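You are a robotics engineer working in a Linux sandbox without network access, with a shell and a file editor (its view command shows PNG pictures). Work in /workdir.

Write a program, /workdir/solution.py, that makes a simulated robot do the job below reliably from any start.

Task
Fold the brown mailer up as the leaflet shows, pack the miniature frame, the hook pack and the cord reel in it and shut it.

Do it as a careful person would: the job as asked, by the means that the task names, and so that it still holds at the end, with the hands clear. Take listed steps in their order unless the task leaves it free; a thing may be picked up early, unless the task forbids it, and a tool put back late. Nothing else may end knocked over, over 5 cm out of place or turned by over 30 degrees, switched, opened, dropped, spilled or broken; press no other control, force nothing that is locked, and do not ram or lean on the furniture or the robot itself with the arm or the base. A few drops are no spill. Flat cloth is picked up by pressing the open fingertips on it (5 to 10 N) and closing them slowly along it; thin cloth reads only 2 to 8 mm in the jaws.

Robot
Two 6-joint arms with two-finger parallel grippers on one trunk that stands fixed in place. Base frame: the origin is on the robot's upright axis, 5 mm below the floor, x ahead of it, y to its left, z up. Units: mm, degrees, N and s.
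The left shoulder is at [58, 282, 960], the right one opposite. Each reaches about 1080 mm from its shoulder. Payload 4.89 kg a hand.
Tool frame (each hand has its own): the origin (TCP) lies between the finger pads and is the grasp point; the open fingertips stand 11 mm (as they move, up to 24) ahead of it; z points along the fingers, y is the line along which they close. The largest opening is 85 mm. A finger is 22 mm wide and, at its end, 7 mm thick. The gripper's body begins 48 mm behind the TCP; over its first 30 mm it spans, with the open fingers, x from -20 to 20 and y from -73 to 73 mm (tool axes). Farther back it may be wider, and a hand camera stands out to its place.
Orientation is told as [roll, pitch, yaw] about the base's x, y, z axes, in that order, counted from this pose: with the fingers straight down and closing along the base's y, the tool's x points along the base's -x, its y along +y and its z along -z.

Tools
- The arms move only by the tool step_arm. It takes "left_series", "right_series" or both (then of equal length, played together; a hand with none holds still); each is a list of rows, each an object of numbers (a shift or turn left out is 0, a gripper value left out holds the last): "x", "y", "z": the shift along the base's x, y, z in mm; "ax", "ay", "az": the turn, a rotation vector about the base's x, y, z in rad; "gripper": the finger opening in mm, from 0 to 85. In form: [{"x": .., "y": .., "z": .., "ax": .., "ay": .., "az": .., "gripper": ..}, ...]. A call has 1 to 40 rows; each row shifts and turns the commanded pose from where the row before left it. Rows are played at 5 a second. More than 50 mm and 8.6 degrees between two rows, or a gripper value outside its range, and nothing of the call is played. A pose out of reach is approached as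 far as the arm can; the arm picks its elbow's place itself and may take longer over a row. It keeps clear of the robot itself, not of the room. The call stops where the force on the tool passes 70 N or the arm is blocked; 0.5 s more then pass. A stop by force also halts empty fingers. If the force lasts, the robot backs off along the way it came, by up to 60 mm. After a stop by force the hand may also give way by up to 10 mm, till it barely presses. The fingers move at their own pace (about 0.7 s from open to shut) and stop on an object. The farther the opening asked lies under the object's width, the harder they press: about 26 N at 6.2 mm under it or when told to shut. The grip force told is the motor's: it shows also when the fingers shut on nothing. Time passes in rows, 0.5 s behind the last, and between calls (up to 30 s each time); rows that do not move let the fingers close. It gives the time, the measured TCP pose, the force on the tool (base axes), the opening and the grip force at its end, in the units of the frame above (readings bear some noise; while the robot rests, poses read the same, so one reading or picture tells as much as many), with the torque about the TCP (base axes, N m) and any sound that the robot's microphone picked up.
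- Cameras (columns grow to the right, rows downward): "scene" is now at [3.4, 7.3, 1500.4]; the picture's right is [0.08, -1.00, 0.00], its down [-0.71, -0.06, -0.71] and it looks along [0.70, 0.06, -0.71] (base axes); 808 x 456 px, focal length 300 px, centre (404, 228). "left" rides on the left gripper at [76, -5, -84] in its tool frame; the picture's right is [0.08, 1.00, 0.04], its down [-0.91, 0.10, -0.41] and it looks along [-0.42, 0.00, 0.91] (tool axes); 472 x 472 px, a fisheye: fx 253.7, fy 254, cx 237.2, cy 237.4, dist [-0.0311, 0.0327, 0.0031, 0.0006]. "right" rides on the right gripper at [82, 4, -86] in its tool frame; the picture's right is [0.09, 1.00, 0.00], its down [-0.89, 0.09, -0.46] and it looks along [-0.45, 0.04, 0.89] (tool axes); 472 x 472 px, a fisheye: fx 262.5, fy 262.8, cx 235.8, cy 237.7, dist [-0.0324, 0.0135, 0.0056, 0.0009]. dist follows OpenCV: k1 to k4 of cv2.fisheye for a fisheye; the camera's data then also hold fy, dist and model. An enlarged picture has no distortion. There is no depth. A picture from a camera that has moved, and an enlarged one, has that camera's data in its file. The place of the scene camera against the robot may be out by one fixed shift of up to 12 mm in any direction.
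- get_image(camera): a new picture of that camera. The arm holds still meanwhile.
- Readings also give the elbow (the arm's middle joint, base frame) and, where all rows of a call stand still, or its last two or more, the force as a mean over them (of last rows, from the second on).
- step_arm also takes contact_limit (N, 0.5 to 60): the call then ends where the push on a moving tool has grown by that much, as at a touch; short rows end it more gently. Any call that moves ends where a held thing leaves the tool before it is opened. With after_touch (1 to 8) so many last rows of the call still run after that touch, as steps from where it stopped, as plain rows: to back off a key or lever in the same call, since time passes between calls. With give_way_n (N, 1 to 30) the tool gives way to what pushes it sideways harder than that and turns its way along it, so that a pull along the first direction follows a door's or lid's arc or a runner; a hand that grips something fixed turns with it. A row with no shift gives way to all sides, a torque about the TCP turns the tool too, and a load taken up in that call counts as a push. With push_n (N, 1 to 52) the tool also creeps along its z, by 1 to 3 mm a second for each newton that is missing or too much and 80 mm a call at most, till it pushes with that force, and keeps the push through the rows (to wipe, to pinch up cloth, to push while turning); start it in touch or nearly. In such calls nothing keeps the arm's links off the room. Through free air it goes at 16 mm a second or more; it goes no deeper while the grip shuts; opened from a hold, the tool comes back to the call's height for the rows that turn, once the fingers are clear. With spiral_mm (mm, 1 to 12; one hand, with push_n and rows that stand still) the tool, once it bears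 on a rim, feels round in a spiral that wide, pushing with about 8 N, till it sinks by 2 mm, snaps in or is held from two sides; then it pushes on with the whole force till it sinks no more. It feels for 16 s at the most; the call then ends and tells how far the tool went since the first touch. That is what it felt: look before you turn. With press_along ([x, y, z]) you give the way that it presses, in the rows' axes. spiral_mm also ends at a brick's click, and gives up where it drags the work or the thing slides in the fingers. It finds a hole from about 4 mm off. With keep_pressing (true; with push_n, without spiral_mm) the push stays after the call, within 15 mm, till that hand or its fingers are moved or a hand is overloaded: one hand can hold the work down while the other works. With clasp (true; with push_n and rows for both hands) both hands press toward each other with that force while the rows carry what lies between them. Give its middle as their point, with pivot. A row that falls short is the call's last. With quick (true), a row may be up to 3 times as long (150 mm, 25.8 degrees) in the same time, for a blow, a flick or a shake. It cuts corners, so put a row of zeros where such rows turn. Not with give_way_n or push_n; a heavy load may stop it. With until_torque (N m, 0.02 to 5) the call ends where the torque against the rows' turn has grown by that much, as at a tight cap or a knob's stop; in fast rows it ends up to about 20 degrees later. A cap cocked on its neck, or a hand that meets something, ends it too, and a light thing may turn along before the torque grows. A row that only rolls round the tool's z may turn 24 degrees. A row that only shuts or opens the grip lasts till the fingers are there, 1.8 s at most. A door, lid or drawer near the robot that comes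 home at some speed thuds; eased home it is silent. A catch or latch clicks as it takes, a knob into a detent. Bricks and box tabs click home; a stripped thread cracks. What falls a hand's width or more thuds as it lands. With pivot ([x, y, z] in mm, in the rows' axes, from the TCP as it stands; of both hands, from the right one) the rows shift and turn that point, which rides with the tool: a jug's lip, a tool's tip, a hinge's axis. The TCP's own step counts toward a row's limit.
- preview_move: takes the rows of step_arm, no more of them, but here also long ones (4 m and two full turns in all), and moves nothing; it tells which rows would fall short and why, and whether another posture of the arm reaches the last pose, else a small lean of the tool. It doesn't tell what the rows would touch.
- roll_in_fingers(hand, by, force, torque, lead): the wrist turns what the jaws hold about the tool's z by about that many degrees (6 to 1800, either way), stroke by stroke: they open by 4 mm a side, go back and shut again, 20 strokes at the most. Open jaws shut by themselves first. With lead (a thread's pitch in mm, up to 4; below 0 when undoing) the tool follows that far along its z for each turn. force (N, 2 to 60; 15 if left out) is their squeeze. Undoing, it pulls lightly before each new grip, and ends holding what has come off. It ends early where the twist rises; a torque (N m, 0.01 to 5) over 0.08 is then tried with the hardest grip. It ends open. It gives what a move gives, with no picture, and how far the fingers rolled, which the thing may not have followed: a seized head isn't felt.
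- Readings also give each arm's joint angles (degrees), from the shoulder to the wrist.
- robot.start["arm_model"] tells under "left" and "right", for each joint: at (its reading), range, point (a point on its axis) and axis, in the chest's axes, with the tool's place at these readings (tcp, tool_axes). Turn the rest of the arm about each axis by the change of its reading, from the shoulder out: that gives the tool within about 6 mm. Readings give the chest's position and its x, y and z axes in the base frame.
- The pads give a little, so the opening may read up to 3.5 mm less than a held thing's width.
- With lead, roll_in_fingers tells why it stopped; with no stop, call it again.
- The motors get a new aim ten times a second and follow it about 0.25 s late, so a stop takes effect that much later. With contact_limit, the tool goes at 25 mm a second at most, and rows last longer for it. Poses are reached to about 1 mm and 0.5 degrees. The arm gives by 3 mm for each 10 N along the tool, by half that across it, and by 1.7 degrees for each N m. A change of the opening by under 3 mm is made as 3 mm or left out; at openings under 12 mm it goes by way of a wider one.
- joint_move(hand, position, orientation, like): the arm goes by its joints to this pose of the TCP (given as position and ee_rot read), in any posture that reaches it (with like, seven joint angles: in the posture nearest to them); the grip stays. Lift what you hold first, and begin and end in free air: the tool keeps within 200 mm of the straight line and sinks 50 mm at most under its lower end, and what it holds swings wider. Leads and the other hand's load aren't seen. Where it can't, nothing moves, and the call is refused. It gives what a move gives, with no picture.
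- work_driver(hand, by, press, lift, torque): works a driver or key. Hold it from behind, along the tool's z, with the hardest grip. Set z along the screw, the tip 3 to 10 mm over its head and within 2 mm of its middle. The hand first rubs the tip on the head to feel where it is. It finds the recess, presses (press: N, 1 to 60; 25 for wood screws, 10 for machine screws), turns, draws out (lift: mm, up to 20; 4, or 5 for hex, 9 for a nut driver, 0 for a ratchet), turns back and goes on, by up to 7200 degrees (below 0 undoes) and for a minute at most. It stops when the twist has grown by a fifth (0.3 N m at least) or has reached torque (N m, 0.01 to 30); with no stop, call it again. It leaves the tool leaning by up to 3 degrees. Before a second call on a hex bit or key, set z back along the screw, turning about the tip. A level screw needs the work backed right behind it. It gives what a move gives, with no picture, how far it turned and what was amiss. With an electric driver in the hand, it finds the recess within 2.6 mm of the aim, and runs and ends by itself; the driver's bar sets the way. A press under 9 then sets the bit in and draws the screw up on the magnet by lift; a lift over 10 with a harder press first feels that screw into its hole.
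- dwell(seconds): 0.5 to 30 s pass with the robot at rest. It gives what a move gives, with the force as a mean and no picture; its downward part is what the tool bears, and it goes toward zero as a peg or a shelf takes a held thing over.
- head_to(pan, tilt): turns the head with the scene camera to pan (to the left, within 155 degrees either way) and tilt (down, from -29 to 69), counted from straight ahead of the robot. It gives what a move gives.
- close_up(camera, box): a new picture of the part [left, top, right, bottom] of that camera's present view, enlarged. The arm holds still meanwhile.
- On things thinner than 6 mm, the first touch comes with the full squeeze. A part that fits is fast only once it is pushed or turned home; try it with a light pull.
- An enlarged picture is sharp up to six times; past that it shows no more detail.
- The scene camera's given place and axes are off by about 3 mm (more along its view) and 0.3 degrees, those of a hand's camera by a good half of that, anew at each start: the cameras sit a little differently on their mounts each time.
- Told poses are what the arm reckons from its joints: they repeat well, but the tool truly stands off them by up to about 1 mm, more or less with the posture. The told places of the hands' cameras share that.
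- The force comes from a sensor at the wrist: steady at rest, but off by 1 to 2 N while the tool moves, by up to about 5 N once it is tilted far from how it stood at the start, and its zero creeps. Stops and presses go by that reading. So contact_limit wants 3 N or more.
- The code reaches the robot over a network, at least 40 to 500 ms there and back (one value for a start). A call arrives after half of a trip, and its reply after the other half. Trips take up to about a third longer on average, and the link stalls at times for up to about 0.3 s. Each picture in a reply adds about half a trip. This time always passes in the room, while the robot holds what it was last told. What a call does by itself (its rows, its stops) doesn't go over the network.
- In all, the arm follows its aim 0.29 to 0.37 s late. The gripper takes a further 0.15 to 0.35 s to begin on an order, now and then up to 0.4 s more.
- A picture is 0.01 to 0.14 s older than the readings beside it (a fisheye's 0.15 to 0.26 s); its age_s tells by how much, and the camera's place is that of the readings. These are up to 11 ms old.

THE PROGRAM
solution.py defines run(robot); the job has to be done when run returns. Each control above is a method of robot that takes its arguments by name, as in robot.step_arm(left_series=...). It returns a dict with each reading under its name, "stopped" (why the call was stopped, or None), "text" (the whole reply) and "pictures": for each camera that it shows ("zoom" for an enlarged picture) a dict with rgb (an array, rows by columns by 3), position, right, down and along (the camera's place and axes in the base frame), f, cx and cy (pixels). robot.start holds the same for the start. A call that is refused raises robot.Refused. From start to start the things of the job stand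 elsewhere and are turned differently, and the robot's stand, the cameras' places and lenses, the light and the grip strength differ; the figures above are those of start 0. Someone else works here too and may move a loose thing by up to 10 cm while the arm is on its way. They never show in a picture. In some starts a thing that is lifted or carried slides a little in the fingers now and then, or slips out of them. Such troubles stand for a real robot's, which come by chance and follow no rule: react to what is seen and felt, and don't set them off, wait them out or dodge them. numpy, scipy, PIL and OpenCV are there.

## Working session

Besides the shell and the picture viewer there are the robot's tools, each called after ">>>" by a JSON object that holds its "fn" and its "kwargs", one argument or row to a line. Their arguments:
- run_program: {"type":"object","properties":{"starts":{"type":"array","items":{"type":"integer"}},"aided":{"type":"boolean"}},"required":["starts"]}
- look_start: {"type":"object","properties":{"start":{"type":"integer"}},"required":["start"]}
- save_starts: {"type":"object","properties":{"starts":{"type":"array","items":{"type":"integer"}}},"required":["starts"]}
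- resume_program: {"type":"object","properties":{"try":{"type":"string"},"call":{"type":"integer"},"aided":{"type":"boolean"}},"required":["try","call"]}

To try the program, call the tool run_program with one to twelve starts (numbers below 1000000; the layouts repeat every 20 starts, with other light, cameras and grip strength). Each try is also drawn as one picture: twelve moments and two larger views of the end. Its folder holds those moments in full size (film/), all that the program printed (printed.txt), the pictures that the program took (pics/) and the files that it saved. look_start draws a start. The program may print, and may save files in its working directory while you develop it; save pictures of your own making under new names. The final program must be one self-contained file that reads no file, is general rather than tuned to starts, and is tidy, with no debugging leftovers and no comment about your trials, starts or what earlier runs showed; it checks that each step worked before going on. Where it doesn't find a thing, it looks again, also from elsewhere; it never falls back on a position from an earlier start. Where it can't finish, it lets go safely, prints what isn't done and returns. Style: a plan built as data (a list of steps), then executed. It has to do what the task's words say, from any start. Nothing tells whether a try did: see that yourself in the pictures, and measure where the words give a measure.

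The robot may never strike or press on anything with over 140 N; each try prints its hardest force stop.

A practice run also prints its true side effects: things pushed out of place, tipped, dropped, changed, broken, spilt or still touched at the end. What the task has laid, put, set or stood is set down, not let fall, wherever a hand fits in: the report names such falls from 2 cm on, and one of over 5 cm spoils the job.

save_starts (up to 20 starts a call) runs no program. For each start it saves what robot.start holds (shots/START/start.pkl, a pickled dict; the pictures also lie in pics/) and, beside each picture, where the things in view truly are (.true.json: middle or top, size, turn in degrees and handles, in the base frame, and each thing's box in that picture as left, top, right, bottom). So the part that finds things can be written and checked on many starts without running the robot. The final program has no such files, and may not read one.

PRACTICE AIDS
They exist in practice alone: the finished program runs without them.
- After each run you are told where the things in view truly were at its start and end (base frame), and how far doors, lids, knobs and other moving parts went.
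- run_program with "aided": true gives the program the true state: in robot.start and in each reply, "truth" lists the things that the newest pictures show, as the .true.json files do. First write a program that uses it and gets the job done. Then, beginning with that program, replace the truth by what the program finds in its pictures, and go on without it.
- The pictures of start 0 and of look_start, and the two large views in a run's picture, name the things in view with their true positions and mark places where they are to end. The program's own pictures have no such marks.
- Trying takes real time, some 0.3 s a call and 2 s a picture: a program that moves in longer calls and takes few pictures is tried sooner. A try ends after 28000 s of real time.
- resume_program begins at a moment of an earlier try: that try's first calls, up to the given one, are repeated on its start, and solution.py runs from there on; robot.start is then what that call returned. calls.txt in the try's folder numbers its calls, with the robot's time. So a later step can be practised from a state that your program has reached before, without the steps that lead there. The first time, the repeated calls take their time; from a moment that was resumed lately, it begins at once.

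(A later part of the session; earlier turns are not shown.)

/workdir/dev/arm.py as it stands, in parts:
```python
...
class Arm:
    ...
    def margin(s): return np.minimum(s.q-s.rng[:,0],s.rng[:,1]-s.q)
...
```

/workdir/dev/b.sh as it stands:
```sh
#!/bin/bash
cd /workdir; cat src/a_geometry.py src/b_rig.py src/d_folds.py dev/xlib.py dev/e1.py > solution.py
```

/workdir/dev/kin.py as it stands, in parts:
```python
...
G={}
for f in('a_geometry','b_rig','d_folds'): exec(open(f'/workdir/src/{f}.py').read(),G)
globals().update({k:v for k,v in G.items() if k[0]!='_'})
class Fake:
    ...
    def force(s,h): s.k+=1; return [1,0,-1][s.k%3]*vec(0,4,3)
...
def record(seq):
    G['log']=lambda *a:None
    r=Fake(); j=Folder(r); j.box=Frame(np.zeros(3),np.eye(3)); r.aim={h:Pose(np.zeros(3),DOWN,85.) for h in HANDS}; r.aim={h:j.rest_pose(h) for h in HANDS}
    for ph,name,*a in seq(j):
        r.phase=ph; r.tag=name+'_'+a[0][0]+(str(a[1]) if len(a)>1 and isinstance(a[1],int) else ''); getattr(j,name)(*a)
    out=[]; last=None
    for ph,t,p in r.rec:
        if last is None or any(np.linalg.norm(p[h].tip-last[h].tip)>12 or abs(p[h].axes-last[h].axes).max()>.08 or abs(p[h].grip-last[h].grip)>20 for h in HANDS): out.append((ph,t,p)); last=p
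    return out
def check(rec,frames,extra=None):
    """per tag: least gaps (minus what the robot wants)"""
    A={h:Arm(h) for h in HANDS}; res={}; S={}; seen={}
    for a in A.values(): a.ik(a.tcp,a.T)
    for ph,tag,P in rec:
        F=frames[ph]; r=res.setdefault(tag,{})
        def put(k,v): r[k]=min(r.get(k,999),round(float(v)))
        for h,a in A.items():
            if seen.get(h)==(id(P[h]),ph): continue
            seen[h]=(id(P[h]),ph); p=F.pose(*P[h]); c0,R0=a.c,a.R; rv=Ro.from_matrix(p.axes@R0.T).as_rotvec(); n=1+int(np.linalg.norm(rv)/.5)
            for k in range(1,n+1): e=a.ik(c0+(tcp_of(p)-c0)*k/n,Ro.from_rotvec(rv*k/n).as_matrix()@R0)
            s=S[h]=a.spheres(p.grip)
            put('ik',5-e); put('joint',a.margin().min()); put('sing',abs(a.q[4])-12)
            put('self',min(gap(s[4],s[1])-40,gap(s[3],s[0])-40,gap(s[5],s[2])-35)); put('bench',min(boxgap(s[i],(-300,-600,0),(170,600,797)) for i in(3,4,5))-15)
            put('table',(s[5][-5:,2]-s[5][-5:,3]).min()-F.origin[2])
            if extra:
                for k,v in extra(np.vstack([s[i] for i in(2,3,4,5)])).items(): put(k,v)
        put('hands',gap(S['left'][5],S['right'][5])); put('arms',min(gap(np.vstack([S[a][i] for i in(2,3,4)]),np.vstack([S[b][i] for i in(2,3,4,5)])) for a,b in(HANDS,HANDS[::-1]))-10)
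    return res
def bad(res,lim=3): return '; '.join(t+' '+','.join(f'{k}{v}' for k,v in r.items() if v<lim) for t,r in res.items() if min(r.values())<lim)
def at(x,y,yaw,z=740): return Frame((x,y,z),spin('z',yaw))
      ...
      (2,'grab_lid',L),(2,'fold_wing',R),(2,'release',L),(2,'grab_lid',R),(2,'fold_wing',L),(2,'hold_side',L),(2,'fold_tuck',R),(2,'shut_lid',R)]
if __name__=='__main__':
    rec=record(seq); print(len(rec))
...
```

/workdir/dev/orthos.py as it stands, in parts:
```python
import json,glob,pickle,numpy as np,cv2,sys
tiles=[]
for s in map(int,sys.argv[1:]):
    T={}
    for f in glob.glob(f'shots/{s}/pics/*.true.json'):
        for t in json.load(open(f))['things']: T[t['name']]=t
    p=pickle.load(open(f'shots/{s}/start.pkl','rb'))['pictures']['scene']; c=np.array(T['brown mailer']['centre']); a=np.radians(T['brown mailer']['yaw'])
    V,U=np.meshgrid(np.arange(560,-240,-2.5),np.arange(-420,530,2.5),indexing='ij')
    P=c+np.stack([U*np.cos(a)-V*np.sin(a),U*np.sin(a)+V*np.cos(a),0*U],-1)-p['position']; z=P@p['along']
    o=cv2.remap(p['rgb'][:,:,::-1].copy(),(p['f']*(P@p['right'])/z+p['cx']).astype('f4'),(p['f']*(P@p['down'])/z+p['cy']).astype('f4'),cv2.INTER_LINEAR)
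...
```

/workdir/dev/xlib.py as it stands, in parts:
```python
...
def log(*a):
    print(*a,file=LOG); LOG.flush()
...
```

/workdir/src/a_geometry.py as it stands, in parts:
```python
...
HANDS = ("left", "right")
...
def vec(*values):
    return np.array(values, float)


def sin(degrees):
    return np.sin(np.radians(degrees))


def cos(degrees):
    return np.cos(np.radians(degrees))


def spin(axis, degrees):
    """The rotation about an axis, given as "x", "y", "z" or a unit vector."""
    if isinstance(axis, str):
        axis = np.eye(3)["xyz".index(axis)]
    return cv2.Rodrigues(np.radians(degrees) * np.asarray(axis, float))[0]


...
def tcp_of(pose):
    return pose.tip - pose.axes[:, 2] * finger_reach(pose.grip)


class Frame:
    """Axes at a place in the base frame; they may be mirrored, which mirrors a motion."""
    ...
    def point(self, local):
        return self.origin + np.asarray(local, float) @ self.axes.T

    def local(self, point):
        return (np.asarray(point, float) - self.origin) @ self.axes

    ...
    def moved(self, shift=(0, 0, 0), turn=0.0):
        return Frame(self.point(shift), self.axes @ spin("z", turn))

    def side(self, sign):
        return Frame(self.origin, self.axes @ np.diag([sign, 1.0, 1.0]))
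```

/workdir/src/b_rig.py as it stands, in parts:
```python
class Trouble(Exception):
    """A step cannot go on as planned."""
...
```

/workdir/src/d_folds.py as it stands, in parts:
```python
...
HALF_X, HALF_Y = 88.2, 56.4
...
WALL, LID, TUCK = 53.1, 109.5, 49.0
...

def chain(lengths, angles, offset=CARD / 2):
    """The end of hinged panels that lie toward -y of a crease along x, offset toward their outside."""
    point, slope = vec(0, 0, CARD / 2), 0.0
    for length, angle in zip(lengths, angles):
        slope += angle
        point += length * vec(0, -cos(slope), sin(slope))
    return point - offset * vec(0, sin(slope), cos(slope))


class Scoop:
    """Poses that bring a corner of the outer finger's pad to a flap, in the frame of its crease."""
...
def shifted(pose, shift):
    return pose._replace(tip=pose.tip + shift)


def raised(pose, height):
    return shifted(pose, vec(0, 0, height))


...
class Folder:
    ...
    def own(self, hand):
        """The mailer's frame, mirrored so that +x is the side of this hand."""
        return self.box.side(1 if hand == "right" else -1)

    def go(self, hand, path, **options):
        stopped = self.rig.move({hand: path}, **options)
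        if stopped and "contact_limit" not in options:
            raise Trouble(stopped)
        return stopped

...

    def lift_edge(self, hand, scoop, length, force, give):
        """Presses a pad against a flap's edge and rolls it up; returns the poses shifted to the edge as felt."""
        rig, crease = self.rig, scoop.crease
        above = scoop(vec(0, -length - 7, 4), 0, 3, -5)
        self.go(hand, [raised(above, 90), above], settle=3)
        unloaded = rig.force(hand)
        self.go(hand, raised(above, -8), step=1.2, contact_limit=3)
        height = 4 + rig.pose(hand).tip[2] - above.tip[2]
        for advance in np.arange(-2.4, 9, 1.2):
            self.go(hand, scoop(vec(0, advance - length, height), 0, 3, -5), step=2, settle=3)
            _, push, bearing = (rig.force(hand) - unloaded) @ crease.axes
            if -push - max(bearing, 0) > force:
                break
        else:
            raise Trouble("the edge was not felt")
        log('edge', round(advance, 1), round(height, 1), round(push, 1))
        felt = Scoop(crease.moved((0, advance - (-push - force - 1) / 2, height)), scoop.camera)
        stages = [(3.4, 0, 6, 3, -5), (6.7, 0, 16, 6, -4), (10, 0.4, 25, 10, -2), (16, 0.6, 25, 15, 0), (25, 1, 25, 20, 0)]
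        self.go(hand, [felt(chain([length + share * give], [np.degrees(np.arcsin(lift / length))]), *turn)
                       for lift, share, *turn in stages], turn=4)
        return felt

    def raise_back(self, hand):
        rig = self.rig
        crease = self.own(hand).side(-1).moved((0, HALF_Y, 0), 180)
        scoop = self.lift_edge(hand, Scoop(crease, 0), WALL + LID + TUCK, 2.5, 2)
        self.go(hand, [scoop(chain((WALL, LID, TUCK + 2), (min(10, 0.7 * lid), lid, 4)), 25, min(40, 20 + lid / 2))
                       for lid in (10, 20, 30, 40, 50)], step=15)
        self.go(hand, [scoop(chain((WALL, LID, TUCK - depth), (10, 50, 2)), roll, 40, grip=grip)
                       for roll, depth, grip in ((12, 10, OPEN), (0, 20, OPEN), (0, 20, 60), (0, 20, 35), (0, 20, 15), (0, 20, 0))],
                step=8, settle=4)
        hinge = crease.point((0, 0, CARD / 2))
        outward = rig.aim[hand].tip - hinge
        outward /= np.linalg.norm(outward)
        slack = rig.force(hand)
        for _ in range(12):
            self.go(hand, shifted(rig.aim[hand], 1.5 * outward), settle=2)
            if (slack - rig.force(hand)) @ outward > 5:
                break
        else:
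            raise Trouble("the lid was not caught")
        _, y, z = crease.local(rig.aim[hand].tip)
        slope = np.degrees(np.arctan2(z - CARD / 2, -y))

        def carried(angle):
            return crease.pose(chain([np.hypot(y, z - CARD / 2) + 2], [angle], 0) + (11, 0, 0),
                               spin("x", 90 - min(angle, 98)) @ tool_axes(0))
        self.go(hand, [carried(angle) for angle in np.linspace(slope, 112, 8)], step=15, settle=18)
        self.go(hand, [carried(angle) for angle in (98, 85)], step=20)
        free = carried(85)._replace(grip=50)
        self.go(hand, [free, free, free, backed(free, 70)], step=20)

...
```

```bash
cd /workdir && python3 - <<'E'
p='src/d_folds.py'; s=open(p).read()
a=s.index('    def lift_edge'); b=s.index('        self.go(hand, [scoop(chain((WALL, LID, TUCK + 2)')
s=s[:a]+'''    def feel(self, hand, direction, force, distance):
        """Goes on in small steps till that force opposes the hand, friction from below aside; returns the force."""
        unloaded = self.rig.force(hand)
        for _ in np.arange(0, distance, 1.2):
            self.go(hand, shifted(self.rig.aim[hand], 1.2 * direction), settle=3)
            load = self.rig.force(hand) - unloaded
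            if -load @ direction - max(load[2], 0) * (direction[2] >= 0) > force:
                return -load @ direction
        raise Trouble("nothing was felt where the card should be")

    def lift_tuck(self, hand, crease):
        """Presses a pad against the tuck's edge and rolls it up; returns the scoop for the edge as felt."""
        length = WALL + LID + TUCK
        above = Scoop(crease, 0)(vec(0, -length - 6, 4), 0, 3, -5)
        self.go(hand, [raised(above, 90), above], settle=3)
        bearing = self.feel(hand, vec(0, 0, -1), 1.5, 10)
        self.go(hand, shifted(self.rig.aim[hand], crease.axes @ vec(0, 2, bearing / 2.5)), settle=3)
        push = self.feel(hand, crease.axes[:, 1], 2.5, 14)
        scoop = Scoop(Frame(crease.point((0, -6 - (push - 3.5) / 2, 4)) + self.rig.aim[hand].tip - above.tip, crease.axes), 0)
        log('edge', crease.local(scoop.crease.origin).round(1), round(bearing, 1), round(push, 1))
        stages = [(3.4, 0, 6, 3, -5), (6.7, 0, 16, 6, -4), (10, 0.8, 25, 10, -2), (16, 1.2, 25, 15, 0), (25, 2, 25, 20, 0)]
        self.go(hand, [scoop(chain([length + give], [np.degrees(np.arcsin(lift / length))]), *turn)
                       for lift, give, *turn in stages], turn=4)
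        return scoop

    def raise_back(self, hand):
        rig = self.rig
        crease = self.own(hand).side(-1).moved((0, HALF_Y, 0), 180)
        scoop = self.lift_tuck(hand, crease)
'''+s[b:]
a=s.index('        outward /= np.linalg.norm'); b=s.index('        _, y, z = crease.local(rig.aim[hand].tip)')
s=s[:a]+'        self.feel(hand, outward / np.linalg.norm(outward), 5, 18)\n'+s[b:]
open(p,'w').write(s)
p='dev/kin.py'; s=open(p).read()
s=s.replace("j.box=Frame(np.zeros(3),np.eye(3));","j.box=Frame(np.zeros(3),np.eye(3)); j.feel=lambda *a:3.;")
open(p,'w').write(s)
E
time python3 dev/kin.py
```

```text
655
drag_r ik4; raise_back_l ik4; set_back_l ik4; let_go_r ik4; hold_l ik4; raise_front_r ik4,hands-22; go_r ik5; let_go_l ik4; grab_l ik4; fold_ear_r-1 ik4; fold_ear_r1 ik4; release_l ik4; grab_r ik4; fold_ear_l-1 ik4,joint9; fold_ear_l1 ik4,joint10; right_walls_l ik4; raise_side_l ik4; roll_side_l ik4; release_r ik4; raise_side_r ik4; roll_side_r ik4; grab_lid_l ik4; fold_wing_r ik4; grab_lid_r ik4; fold_wing_l ik4; hold_side_l ik4; fold_tuck_r ik4; shut_lid_r ik-78,joint-6
real	0m0.975s
user	0m1.050s
sys	0m0.064s
```

```bash
cd /workdir && python3 - <<'E'
p='dev/kin.py'; s=open(p).read()
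s=s.replace("put('ik',5-e); put('joint',a.margin().min());","put('ik',50-10*e); put('j%d'%(a.margin().argmin()+1),a.margin().min());")
s=s[:s.index("if __name__")]+'''import json,glob
def truth(n):
    return {t['name']:t for f in glob.glob(f'/workdir/shots/{n}/pics/*.true.json') for t in json.load(open(f))['things']}
if __name__=='__main__':
    rec=record(seq)
    for n in map(int,sys.argv[1:]):
        m=truth(n)['brown mailer']; F=at(*m['centre'][:2],m['yaw'],m['centre'][2]-2)
        print(n,m['centre'][:2],m['yaw'],bad(check(rec,[F.moved((0,-40,0)),F.moved((-20,25,0)),F.moved((-20,25,0))])))
'''
open(p,'w').write(s)
E
python3 dev/kin.py $(seq 0 19)
```

```text
0 [646.0, -76.0] -53.0 set_back_l ik-216,j3-24; raise_front_r hands-22; shut_lid_r ik-901,j3-122
1 [544.0, 87.0] -55.0 raise_front_r hands-22; fold_ear_l-1 j31,self-27; fold_ear_l1 self-9; raise_side_l self-2; shut_lid_r ik-1103,j3-116
2 [530.0, 49.0] -65.0 raise_front_r hands-22; shut_lid_r ik-732,j3-3
3 [584.0, -111.0] -58.0 set_back_l j3-1; raise_front_r hands-22; shut_lid_r ik-207,j3-134
4 [530.0, -78.0] -40.0 raise_front_r hands-22; roll_side_r arms1
5 [736.0, -110.0] -36.0 set_back_l ik-322,j3-4; raise_front_r hands-22; fold_ear_r-1 ik-826,j3-33; fold_ear_r1 ik-382,j3-22; raise_side_r ik-891,j3-24; roll_side_r ik-725,j3-74,arms-22; grab_lid_l j3-46; fold_wing_r ik-705,j3-35; shut_lid_r ik-1152,j3-4
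6 [463.0, -121.0] -55.0 raise_front_r j30,self-28,hands-22; go_r self-1
7 [496.0, -116.0] -23.0 raise_front_r hands-22; roll_side_r arms-34
8 [571.0, -232.0] -60.0 raise_back_l ik-99,j3-1; set_back_l ik-476,j3-25; raise_front_r hands-21
9 [493.0, -158.0] -40.0 raise_front_r hands-21; roll_side_r arms-12
10 [492.0, 68.0] -128.0 set_back_l ik-216,self-15,arms-97,j3-117; hold_l j3-120,self-10; raise_front_r j3-120,hands-21,j6-14; go_r j60; let_go_l j3-119,self-15; grab_l j3-119; fold_ear_r-1 j3-119; release_l j3-119,self1; fold_ear_l-1 j3-108; fold_ear_l1 j3-116; right_walls_l j3-106; raise_side_l j3-101; roll_side_l j3-112,self1; raise_side_r j3-119; grab_lid_l j3-105,self-5; fold_wing_r j3-85; fold_wing_l j3-106,self1; hold_side_l j3-103; fold_tuck_r j3-99,self-21
11 [584.0, 81.0] -12.0 raise_front_r hands-22; go_r j3-49; fold_ear_r-1 ik-821,j3-26; fold_ear_r1 ik-489,j3-60; grab_r j3-76; fold_ear_l-1 j3-76; right_walls_l j32,self-18; raise_side_l j3-76; release_r j3-76; raise_side_r ik-900,j3-30; roll_side_r ik-695,j3-23,arms-32; fold_wing_r ik-700,j3-36; shut_lid_r ik-660,j3-3
12 [519.0, -98.0] -47.0 raise_front_r hands-22
13 [557.0, 41.0] -107.0 raise_back_l ik-412,j3-12,arms-49; set_back_l ik-651,j3-119,self-10,arms-79; hold_l j3-118; raise_front_r j3-116,hands-21; let_go_l j3-119; grab_l j3-116; fold_ear_r-1 j3-116; release_l j3-116; fold_ear_l-1 j3-117; fold_ear_l1 j3-120; right_walls_l j3-113; raise_side_l j3-106; roll_side_l j3-109; raise_side_r j3-116; grab_lid_l j3-107; fold_wing_r j3-76; fold_wing_l j3-109; hold_side_l j3-107; fold_tuck_r j3-105; shut_lid_r self2
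14 [568.0, -121.0] -71.0 raise_back_l ik-161,j3-24; set_back_l ik-546,j3-19; raise_front_r hands-22
15 [623.0, -192.0] -47.0 set_back_l ik-164,j3-98; hold_l j3-97; raise_front_r j3-87,hands-22; let_go_l j3-98; grab_l j3-101; fold_ear_r-1 j3-90; release_l j3-103; fold_ear_l-1 j3-127; fold_ear_l1 j3-124; right_walls_l j3-126; raise_side_l j3-132; roll_side_l j3-128; raise_side_r j3-95; roll_side_r arms-10; grab_lid_l j3-101; fold_wing_r j3-69; fold_wing_l j3-126; hold_side_l j3-121; fold_tuck_r j3-115
16 [412.0, 44.0] -114.0 raise_front_r bench-1,hands-21,j6-4; fold_ear_r-1 self-10; raise_side_r self-8; fold_tuck_r self-6
17 [554.0, -61.0] -15.0 raise_front_r hands-22; raise_side_r j31; roll_side_r arms-42
18 [489.0, -182.0] -82.0 raise_back_l ik-288,j3-25; set_back_l ik-669,j3-21; raise_front_r j32,self-19,hands-22; go_r self-10
19 [553.0, -205.0] -30.0 raise_front_r hands-22; roll_side_r arms-40
```

```bash
cd /workdir
python3 - <<'E'
import sys; sys.path.insert(0,'dev')
from kin import *
import collections
def proj(p,P):
    d=P-p['position']; x,y,z=d@p['right'],d@p['down'],d@p['along']
    if 'dist' in p and p.get('model')=='fisheye' or 'dist' in p:
        r=np.hypot(x,y); t=np.arctan2(r,z); k=p['dist']; s=t*(1+k[0]*t**2+k[1]*t**4+k[2]*t**6+k[3]*t**8)/r
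    else: s=1/z
    return np.c_[p['f']*x*s+p['cx'],p.get('fy',p['f'])*y*s+p['cy']]
st=collections.defaultdict(list)
for n in range(40):
    T=truth(n); m=T['brown mailer']; F=at(*m['centre'][:2],m['yaw'],m['centre'][2])
    S=pickle.load(open(f'shots/{n}/start.pkl','rb'))
    if n==0: print({k:(v if k!='rgb' else 0) for k,v in S['pictures']['left'].items()}); print([k for k in S['pictures']['scene']]); print([t for k,t in T.items() if 'goal' in k or 'inside' in k or k=='hook pack'])
    for c,p in S['pictures'].items():
        for nm,pts in dict(card=[(u,v,1) for u in range(-70,71,10) for v in range(-90,200,10)],table=[(u,v,0) for u in(-160,-150,150,160) for v in range(70,130,5)],floor=[(u,v,0) for u in range(-50,50,10) for v in range(-230,-200,5)]).items():
            q=proj(p,F.point(pts)).round().astype(int); h,w=p['rgb'].shape[:2]; ok=(q>=0).all(1)&(q[:,0]<w)&(q[:,1]<h)
            if ok.mean()<.7: continue
            v=np.median(p['rgb'][q[ok,1],q[ok,0]],0)+1
            if v.max()>45: st[nm,c=='scene'].append([np.log(v[0]/v[1]),np.log(v[1]/v[2]),v.max()/100])
for k,v in st.items(): print(k,len(v),np.percentile(v,[0,10,50,90,100],axis=0).T.round(2).tolist())
E
```

```text
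{'position': array([ 540.4,  273.1, 1085.7]), 'right': array([-0.0855,  0.9954, -0.0431]), 'down': array([0.9056, 0.0957, 0.413 ]), 'along': array([ 0.4152, -0.0037, -0.9097]), 'f': 253.7, 'cx': 237.2, 'cy': 237.4, 'fy': 254.0, 'dist': array([-0.0311,  0.0327,  0.0031,  0.0006]), 'model': 'fisheye', 'age_s': 0.193, 'rgb': 0}
['position', 'right', 'down', 'along', 'f', 'cx', 'cy', 'age_s', 'rgb']
[{'name': 'brown mailer inside', 'top': [650.0, -74.0, 748.0], 'size': [132.0, 86.0], 'yaw': -53.0}, {'name': 'hook pack', 'centre': [958.0, -2.0, 754.0], 'size': [47.0, 34.0, 17.0], 'yaw': 97.0, 'tilt': 0, 'foot_top_z': [745.0, 762.0]}]
('card', True) 40 [[0.06, 0.12, 0.2, 0.27, 0.31], [0.05, 0.16, 0.27, 0.33, 0.45], [1.13, 1.36, 1.52, 1.79, 1.94]]
('table', True) 40 [[-0.25, -0.19, -0.14, -0.05, 0.01], [-0.06, 0.04, 0.11, 0.17, 0.22], [0.81, 0.96, 1.13, 1.38, 1.62]]
('floor', True) 40 [[-0.16, -0.09, -0.02, 0.07, 0.1], [-0.26, -0.16, -0.06, 0.08, 0.4], [0.48, 0.61, 0.98, 1.54, 1.77]]
('card', False) 80 [[0.06, 0.1, 0.19, 0.25, 0.29], [0.13, 0.16, 0.26, 0.35, 0.41], [1.07, 1.31, 1.49, 1.82, 2.05]]
('table', False) 75 [[-0.3, -0.22, -0.14, -0.09, 0.0], [-0.04, 0.01, 0.1, 0.17, 0.24], [0.87, 0.96, 1.2, 1.45, 1.69]]
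('floor', False) 50 [[-0.2, -0.11, -0.03, 0.02, 0.13], [-0.2, -0.15, -0.07, -0.0, 0.03], [0.46, 0.66, 1.31, 1.7, 2.0]]
```

```bash
cd /workdir && cat > src/c_sight.py <<'E'


# The blank, in its own frame: x to its right, y toward the lid, z up from the table.
CARD = 3.0
HALF_X, HALF_Y = 88.2, 56.4
EAR_X, WING_X = 85.0, 77.0
WALL, LID, TUCK = 53.1, 109.5, 49.0
WALL_TOP, INNER = 6.8, 52.0

# A panel lies toward +y of its crease, which is its x axis; the crease has a place and a turn on the parent.
Panel = namedtuple("Panel", "name parent place turn mirror outline")


def even(*half):
    return list(half) + [(-x, y) for x, y in reversed(half)]


def blank():
    wall = even((86.5, 0), (86.5, WALL))
    ear = [(-3, 0), (-3, 54), (-37, 54), (-51.5, 29), (-51.5, 0)]
    wing = [(-2.5, 0), (-4.5, 13), (-12.5, 23), (-25.5, 33), (-48.5, 45), (-88.5, 45), (-102.5, 0)]
    panels = [Panel("floor", None, (0, 0), 0, 1, even((HALF_X, -HALF_Y), (HALF_X, HALF_Y))),
              Panel("front", "floor", (0, -HALF_Y), 180, -1, wall),
              Panel("back", "floor", (0, HALF_Y), 0, 1, wall),
              Panel("lid", "back", (0, WALL), 0, 1, even((78.5, 0), (78.5, LID))),
              Panel("tuck", "lid", (0, LID), 0, 1, even((73, 0), (73, 30), (67, 43), (54, TUCK)))]
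    for side, sign in (("left", -1), ("right", 1)):
        panels += [Panel(side + " front ear", "front", (sign * EAR_X, 0), -90 * sign, sign, ear),
                   Panel(side + " back ear", "back", (sign * EAR_X, 0), -90 * sign, sign, ear),
                   Panel(side + " wing", "lid", (sign * WING_X, 0), -90 * sign, sign, wing),
                   Panel(side + " outer", "floor", (sign * HALF_X, 0), -90 * sign, sign, even((59, 0), (59, WALL))),
                   Panel(side + " top", side + " outer", (0, WALL), 0, 1, even((54, 0), (54, WALL_TOP))),
                   Panel(side + " inner", side + " top", (0, WALL_TOP), 0, 1, even((54, 0), (54, INNER + 1)))]
    return panels


PANELS = blank()


def finely(outline, parts=6):
    outline = np.asarray(outline, float)
    return np.linspace(outline, np.roll(outline, -1, 0), parts, endpoint=False, axis=1).reshape(-1, outline.shape[1])


def slab(frame, outline, heights):
    """The outline at several heights: together they cover the solid in a picture."""
    outline = finely(outline)
    return [frame.point(np.c_[outline, np.full(len(outline), height)]) for height in heights]


def standing(state):
    return Frame((state["x"], state["y"], state["z"]), spin("z", state["yaw"]))


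def mailer_shape(state):
    """The mailer's faces for a state: its place, and the angles of the creases that are bent."""
    frames, faces = {None: standing(state).moved((0, 0, CARD / 2))}, []
    for panel in PANELS:
        crease = frames[panel.parent].moved((*panel.place, 0), panel.turn).side(panel.mirror)
        frames[panel.name] = Frame(crease.origin, crease.axes @ spin("x", state.get(panel.name, 0)))
        faces += slab(frames[panel.name], panel.outline, (-1, 1))
    return faces


def climb(score, state, steps, halvings):
    """Changes the named values by their steps, then by ever smaller ones, as long as the score rises."""
    best = score(state)
    for scale in 0.5 ** np.arange(halvings + 1):
        for _ in range(12):
            before = best
            for name, step in steps.items():
                for change in (step * scale, -step * scale):
                    trial = {**state, name: state.get(name, 0) + change}
                    value = score(trial)
                    if value > best:
                        state, best = trial, value
                        break
            if best == before:
                break
    return state


def tint_of(rgb):
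    """Log ratios red to green and green to blue: they stay the same in light and shade."""
    logs = np.log(cv2.GaussianBlur(rgb.astype(np.float32), (0, 0), 1.0) + 4)
    return logs[..., :2] - logs[..., 1:]


def table_tint(rgb):
    """The tint of the green table top, against which a camera's other colours are judged."""
    tint = cv2.blur(tint_of(rgb), (7, 7))[rgb.max(2) > 60]
    tint = tint[(tint[:, 1] < 0.35) & (tint[:, 1] > -0.15) & (tint[:, 0] < 0.06)]
    greenness = tint[:, 1] - tint[:, 0]
    typical = np.median(tint[greenness > np.percentile(greenness, 96)], 0)
    for _ in range(5):
        typical = np.median(tint[np.linalg.norm(tint - typical, axis=1) < 0.07], 0)
    return typical


def ramp(values, zero, one):
    return np.clip((values - zero) / (one - zero), 0, 1)


class View:
    """A picture with its camera, and how much each pixel looks like card or like the table."""

    def __init__(self, picture, green):
        self.picture, self.rgb = picture, np.asarray(picture["rgb"])
        self.axes = np.column_stack([picture[name] for name in ("right", "down", "along")])
        self.red, self.yellow = np.moveaxis(tint_of(self.rgb) - green, 2, 0)
        self.bright = cv2.GaussianBlur(self.rgb.max(2).astype(np.float32), (0, 0), 1.0)
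        self.lit = ramp(self.bright, 25, 50)
        warm = ramp(self.red + self.yellow / 2, 0.14, 0.28)
        self.card = self.lit * warm * ramp(self.yellow, 0.6, 0.45) * ramp(self.yellow, -0.05, 0.03)
        self.table = self.lit * (1 - warm) * ramp(self.yellow - self.red / 2, -0.13, -0.07) * ramp(self.red, -0.2, -0.12)

    def pixels(self, points):
        picture = self.picture
        x, y, z = ((points - picture["position"]) @ self.axes).T
        if picture.get("model") == "fisheye":
            radius = np.maximum(np.hypot(x, y), 1e-6)
            angle = np.minimum(np.arctan2(radius, z), 1.6)
            scale = angle * np.polyval([*picture["dist"][::-1], 1], angle ** 2) / radius
        else:
            scale = 1 / np.maximum(z, 1)
        return np.c_[picture["f"] * x * scale + picture["cx"], picture.get("fy", picture["f"]) * y * scale + picture["cy"]]

    def cover(self, faces):
        """The mask of the pixels that these faces cover."""
        mask = np.zeros(self.rgb.shape[:2], np.uint8)
        corners = np.round(self.pixels(np.vstack(faces)) * 16).astype(np.int32)
        for face in np.split(corners, np.cumsum([len(face) for face in faces])[:-1]):
            cv2.fillPoly(mask, [face], 1, shift=4)
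        return mask

    def from_above(self, layer, grid):
        """A layer of the picture at a grid of points in the room."""
        where = self.pixels(grid.reshape(-1, 3)).reshape(*grid.shape[:2], 2).astype(np.float32)
        return cv2.remap(layer.astype(np.float32), where, None, cv2.INTER_LINEAR)


def grid_on(frame, xs, ys):
    x, y = np.meshgrid(xs, ys)
    return frame.point(np.stack([x, y, 0 * x], -1))


def fit_mailer(views, state, steps, halvings):
    """The state whose outline holds the most card and the least table, and the share of card within it."""
    layers = [(view.card - view.table - 0.25 * view.lit * (1 - view.card - view.table)).astype(np.float32) for view in views]

    def score(trial):
        faces = mailer_shape(trial)
        return sum(float((layer * view.cover(faces)).sum()) for view, layer in zip(views, layers))
    state = climb(score, state, steps, halvings)
    masks = [view.cover(mailer_shape(state)) for view in views]
    card = sum((view.card * mask).sum() for view, mask in zip(views, masks))
    table = sum((view.table * mask).sum() for view, mask in zip(views, masks))
    return state, card / max(card + table, 0.25 * sum(mask.sum() for mask in masks), 1)


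def find_blank(view, height):
    """Searches the room in front of the robot for the flat blank."""
    cell, half = 6.0, 50
    grid = grid_on(Frame((0, 0, height), np.eye(3)), np.arange(-50, 1300, cell), np.arange(-850, 850, cell))
    layer = view.from_above(2 * view.card - view.lit, grid)
    matches = []
    for yaw in range(-180, 180, 5):
        shape = np.zeros((2 * half + 1, 2 * half + 1), np.float32)
        for face in mailer_shape(dict(x=half * cell, y=half * cell, z=0, yaw=yaw)):
            cv2.fillPoly(shape, [np.round(face[:, :2] / cell).astype(np.int32)], 1)
        pattern = 2 * shape - cv2.dilate(shape, np.ones((13, 13)))
        _, value, _, (column, row) = cv2.minMaxLoc(cv2.matchTemplate(layer, pattern, cv2.TM_CCORR))
        matches.append((value, *grid[row + half, column + half], yaw))
    state = dict(zip(("x", "y", "z", "yaw"), max(matches)[1:]))
    return fit_mailer([view], state, dict(x=8, y=8, yaw=3), 3)


def find_corner(views, mailer):
    """The frame at the table's corner nearest the mailer's front left: x along the front edge, y into the top."""
    grid = grid_on(standing(mailer), np.arange(-420, 300, 4.0), np.arange(-320, 200, 4.0))
    hidden = [cv2.dilate(view.cover(mailer_shape(mailer)), np.ones((3, 3))) for view in views]
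    layer = sum(view.from_above((2 * view.table - view.lit) * (1 - mask), grid) for view, mask in zip(views, hidden))

    def score(trial):
        return (layer * ramp(standing(trial).local(grid)[..., :2].min(-1), -2, 2)).sum()
    guesses = [dict(zip("xyz", standing(mailer).moved(turn=turn).point((-260, -130, 0))), yaw=mailer["yaw"] + turn)
               for turn in range(-40, 41, 10)]
    return climb(score, max(guesses, key=score), dict(x=32, y=32, yaw=6), 5)
E
python3 - <<'E'
p='src/d_folds.py'; s=open(p).read()
s='\n\n'+s[s.index('def chain'):]
open(p,'w').write(s)
E
sed -i 's#src/b_rig.py src/d_folds.py#src/b_rig.py src/c_sight.py src/d_folds.py#' dev/b.sh; sed -i "s/'b_rig','d_folds'/'b_rig','c_sight','d_folds'/" dev/kin.py
cat > dev/t_find.py <<'E'
from kin import *
import time
out={}
for n in range(40):
    m=truth(n)['brown mailer']; S=pickle.load(open(f'/workdir/shots/{n}/start.pkl','rb'))['pictures']
    V={c:View(p,table_tint(p['rgb'])) for c,p in S.items()}; t=time.time()
    s,q=find_blank(V['scene'],740); c=find_corner([V['scene']],s); t1=time.time()
    s2,q2=fit_mailer([V['left'],V['right']],s,dict(x=8,y=8,z=8,yaw=2),5)
    err=lambda s:np.round([s['x']-m['centre'][0],s['y']-m['centre'][1],s['z']-m['foot_top_z'][0],s['yaw']-m['yaw']],1).tolist()
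    loc=standing(c).local(standing(s).origin); out[n]=dict(m=m['centre'],yaw=m['yaw'],a=loc[0],b=loc[1],rel=s['yaw']-c['yaw'])
    if n<20 or abs(np.array(err(s2))).max()>3 or abs(out[n]['b']-out[n-20]['b'])>5: print(n,np.round(err(s)).astype(int),err(s2),round(q2,2),'| a,b',loc[:2].round(),'rel',round(s['yaw']-c['yaw']),'table',round(c['yaw']),np.round([c['x'],c['y']]))
print(t1-t,time.time()-t1); pickle.dump(out,open('/workdir/dev/tables.pkl','wb'))
E
python3 dev/t_find.py
```

```text
0 [ 9 -4 -5  0] [1.8, -4.2, 1.0, 0.4] 0.98 | a,b [313. 120.] rel -14 table -39 [335.  22.]
1 [22 -3 -7  0] [-2.0, -2.0, 3.0, 0.1] 0.97 | a,b [192. 158.] rel -17 table -38 [317.  78.]
2 [20  7 -9  1] [-2.0, -0.8, -1.5, 0.8] 0.98 | a,b [187. 153.] rel -21 table -43 [309.  71.]
3 [10  3  1  0] [1.2, -2.0, 0.8, -0.5] 0.97 | a,b [230. 138.] rel -8 table -51 [341. -17.]
4 [ 6 -2  3  0] [0.5, -4.8, -0.8, -0.4] 0.97 | a,b [254. 173.] rel 20 table -60 [259.  53.]
5 [19 -4 -4  1] [1.2, -3.2, -3.0, 0.0] 0.97 | a,b [291. 163.] rel 8 table -43 [430. -36.]
6 [-7  2  8  0] [-2.0, -1.5, -0.8, 0.1] 0.98 | a,b [219. 109.] rel -3 table -52 [235. -13.]
7 [4 9 6 1] [-2.0, -2.0, -2.8, 0.0] 0.98 | a,b [279. 107.] rel 23 table -45 [227.  13.]
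8 [13  1  5  0] [-0.8, -1.2, -3.8, -0.1] 0.98 | a,b [274. 118.] rel -3 table -58 [337. -62.]
9 [-1 -1  5  0] [-1.8, -1.2, -0.2, 0.0] 0.97 | a,b [259. 131.] rel 11 table -51 [226. -41.]
10 [2 1 8 0] [-1.2, -2.8, 0.5, 0.8] 0.98 | a,b [254.  99.] rel -27 table -101 [444. 337.]
11 [ 8  7 -9  0] [1.5, -1.0, -1.0, -0.3] 0.96 | a,b [314. 126.] rel 23 table -36 [264. 169.]
12 [-5 -3  2  0] [-3.2, -3.0, -4.2, -0.2] 0.96 | a,b [278.  73.] rel 1 table -48 [273.  57.]
13 [ 7  2 -6  0] [-1.0, 0.0, -2.2, -0.5] 0.97 | a,b [264. 116.] rel -7 table -100 [495. 323.]
14 [21  6 -9  0] [-1.0, -4.5, 0.2, -0.4] 0.96 | a,b [243. 138.] rel -18 table -54 [334.  -0.]
15 [  8 -11  -1   1] [1.8, -2.2, -2.0, 0.9] 0.96 | a,b [327. 128.] rel 3 table -50 [321. -38.]
16 [4 2 5 0] [-1.0, -4.0, 2.0, 0.0] 0.97 | a,b [227. 125.] rel -19 table -95 [313. 284.]
17 [10  5 -2  0] [-1.0, -2.0, -0.2, 0.0] 0.97 | a,b [334. 177.] rel 28 table -43 [199.  42.]
18 [ 8  0 -9  0] [-1.0, -0.5, -2.0, -0.3] 0.98 | a,b [192. 150.] rel -25 table -57 [ 267. -102.]
19 [13  3 -7  0] [0.5, -3.0, 0.5, 0.0] 0.97 | a,b [271. 126.] rel 20 table -50 [296. -75.]
20 [11  8 -5  0] [2.0, -2.8, -4.2, 0.1] 0.98 | a,b [315. 123.] rel -14 table -39 [334.  33.]
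23 [-2  6  1  0] [0.0, -4.0, -3.0, -0.5] 0.97 | a,b [236. 139.] rel -7 table -52 [327.  -5.]
24 [5 7 3 0] [0.5, -1.2, 1.5, 0.0] 0.97 | a,b [257. 159.] rel 17 table -57 [262.  60.]
27 [4 6 6 0] [-0.5, -0.5, -1.0, 0.1] 0.97 | a,b [282. 112.] rel 22 table -45 [221.   9.]
29 [ 7 -8  5  0] [1.5, -1.8, -4.0, 0.0] 0.98 | a,b [258. 132.] rel 10 table -50 [233. -51.]
32 [9 6 2 0] [-1.8, -2.2, -1.0, 0.0] 0.98 | a,b [278.  80.] rel 0 table -46 [278.  53.]
34 [14  1 -9  0] [0.0, -3.0, -1.0, -0.2] 0.97 | a,b [256. 148.] rel -14 table -58 [321.  17.]
36 [ 9 12  5  0] [-0.5, -2.5, 4.0, -0.4] 0.97 | a,b [226. 123.] rel -19 table -95 [319. 292.]
37 [ 6 -5 -2  0] [-1.5, -0.5, 0.5, 0.0] 0.98 | a,b [288. 170.] rel 27 table -42 [231.  -2.]
39 [13 -7 -7 -1] [-2.2, -3.0, -0.8, -0.2] 0.98 | a,b [269. 121.] rel 18 table -49 [299. -87.]
0.2679464817047119 0.13689517974853516
```

```bash
cd /workdir
cat > dev/place.py <<'E'
from kin import *
TAB=pickle.load(open('/workdir/dev/tables.pkl','rb'))
def table(n):
    t=TAB[n]; a,b,rel=[(TAB[n][k]+TAB[n+20][k])/2 for k in('a','b','rel')]
    return at(*t['m'][:2],t['yaw']-rel,t['m'][2]-2).moved((-a,-b,0)),a,b,rel
def segd(P,A,B):
    d=B-A; t=np.clip(((P-A)*d).sum(-1)/(d*d).sum(-1),0,1); return np.linalg.norm(P-A-t[...,None]*d,axis=-1)
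def solve(h,C,Rr):
    sg=1 if h=='left' else -1; B=np.array([60,420.*sg,960]); z=Rr[:,:,2]; w=C-242*z; r=w-B; rho=np.maximum(np.hypot(r[:,0],r[:,1]),135)
    az=np.arctan2(r[:,1],r[:,0])+sg*np.arcsin(134/rho); d=np.c_[np.cos(az),np.sin(az),0*az]; n=sg*np.c_[d[:,1],-d[:,0],0*az]
    f=np.cross(n,z)*sg; fn=np.linalg.norm(f,axis=1); f/=fn[:,None]; p5=w-100*f; p4=p5-127*n
    X=((p4-B)*d).sum(1); Z=p4[:,2]-960; D=np.hypot(X,Z); Dc=np.clip(D,50,816)
    el=np.arctan2(Z,X)+np.arccos((425**2+Dc**2-392**2)/(2*425*Dc)); s=B+138*n; e=s+425*(np.cos(el)[:,None]*d+np.sin(el)[:,None]*[0,0,1])
    m={'far':810-D,'near':D-125,'j6':3*(172-np.degrees(np.arccos(np.clip(-(Rr[:,:,0]*f).sum(1),-1,1)))),'sing':3*(np.degrees(np.arcsin(fn))-15)}
    m['self']=np.min([segd(p5-10*f,s,e)-130,segd(p5-10*f,s+20*n,s-100*n)-140,segd(p4,B+(0,0,20),B-(0,0,150))-145],0)
    bd=lambda P,r:np.hypot(np.maximum(P[:,0]-170,0),np.maximum(P[:,2]-797,0))-r-15
    m['bench']=np.min([bd(p5-10*f,40),bd(p4-20*n,40),bd(C-120*z,45),bd(C-100*z+84*Rr[:,:,0],26),bd(C-60*z,65)],0)
    return m,np.stack([p4,p5,w,w+80*z,(p4+p5)/2,.75*p4+.25*(e-131*n)],1)
def arrays(rec,pick):
    rec=[r for r in rec if pick(r)]
    return {h:(np.array([tcp_of(p[h]) for _,_,p in rec]),np.array([p[h].axes for _,_,p in rec])) for h in HANDS},[t for _,t,_ in rec]
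def mirror(A):
    X=np.diag([-1.,1,1]); Y=np.diag([1.,-1,1]); return {o:(A[0][h][0]@X,X@A[0][h][1]@Y) for h,o in(HANDS,HANDS[::-1])},[t+'*' for t in A[1]]
def margin(A,F,all=False):
    out=[]; P={}
    for h in HANDS:
        m,P[h]=solve(h,F.point(A[0][h][0]),F.axes@A[0][h][1]); out+=[(round(v.min()),h[0]+'.'+k,A[1][v.argmin()]) for k,v in m.items()]
    v=np.linalg.norm(P[L][:,:,None]-P[R][:,None],axis=-1).min((1,2))-95; out.append((round(v.min()),'arms',A[1][v.argmin()]))
    return sorted(out) if all else min(out)
if __name__=='__main__':
    rec=record(seq)
    back=arrays(rec,lambda r:r[1][:-2] in('drag','raise_back','set_back')); front=arrays(rec,lambda r:r[1][:-2] in('raise_front',))
    tray=arrays(rec,lambda r:r[0]==1); wings=arrays(rec,lambda r:'wing' in r[1] or 'grab_lid' in r[1]); shut=arrays(rec,lambda r:r[1][:-2] in('fold_tuck','shut_lid'))
    for n in range(20):
        T,a,b,rel=table(n); print(n,round(a),round(rel),end=' ')
        def best(As,As_,bs,rels): return max((margin(A,T.moved((a_,b_,0),r)),a_,b_,r) for A in As for a_ in As_ for b_ in bs for r in rels)
        for nm,q in(('back',best([back,mirror(back)],[round(a)],[85],[round(rel)])),('front',best([front,mirror(front)],[round(a)],[85],[round(rel)])),
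            ('tray',best([tray],range(130,260,30),range(100,200,30),range(-40,31,10))),('wing',best([wings],range(130,260,30),range(100,200,30),range(-40,31,10))),('shut',best([shut,mirror(shut)],range(130,260,30),range(100,200,30),range(-40,31,10)))):
            print('|',nm,q[0][0],q[0][1],q[0][2][-1] if nm in('back','front','shut') else '',*(q[1:] if nm not in('back','front') else ()),end=' ')
        print()
E
python3 dev/place.py
```

```text
0 314 -14 /workdir/dev/place.py:14: RuntimeWarning: invalid value encountered in arcsin
  m={'far':810-D,'near':D-125,'j6':3*(172-np.degrees(np.arccos(np.clip(-(Rr[:,:,0]*f).sum(1),-1,1)))),'sing':3*(np.degrees(np.arcsin(fn))-15)}
Traceback (most recent call last):
  File "/workdir/dev/place.py", line 37, in <module>
    for nm,q in(('back',best([back,mirror(back)],[round(a)],[85],[round(rel)])),('front',best([front,mirror(front)],[round(a)],[85],[round(rel)])),
                        ~~~~^^^^^^^^^^^^^^^^^^^^^^^^^^^^^^^^^^^^^^^^^^^^^^^^^^
  File "/workdir/dev/place.py", line 36, in best
    def best(As,As_,bs,rels): return max((margin(A,T.moved((a_,b_,0),r)),a_,b_,r) for A in As for a_ in As_ for b_ in bs for r in rels)
                                     ~~~^^^^^^^^^^^^^^^^^^^^^^^^^^^^^^^^^^^^^^^^^^^^^^^^^^^^^^^^^^^^^^^^^^^^^^^^^^^^^^^^^^^^^^^^^^^^^^^
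  File "/workdir/dev/place.py", line 36, in <genexpr>
    def best(As,As_,bs,rels): return max((margin(A,T.moved((a_,b_,0),r)),a_,b_,r) for A in As for a_ in As_ for b_ in bs for r in rels)
                                          ~~~~~~^^^^^^^^^^^^^^^^^^^^^^^^
  File "/workdir/dev/place.py", line 27, in margin
    m,P[h]=solve(h,F.point(A[0][h][0]),F.axes@A[0][h][1]); out+=[(round(v.min()),h[0]+'.'+k,A[1][v.argmin()]) for k,v in m.items()]
                                                                  ~~~~~^^^^^^^^^
ValueError: cannot convert float NaN to integer
```

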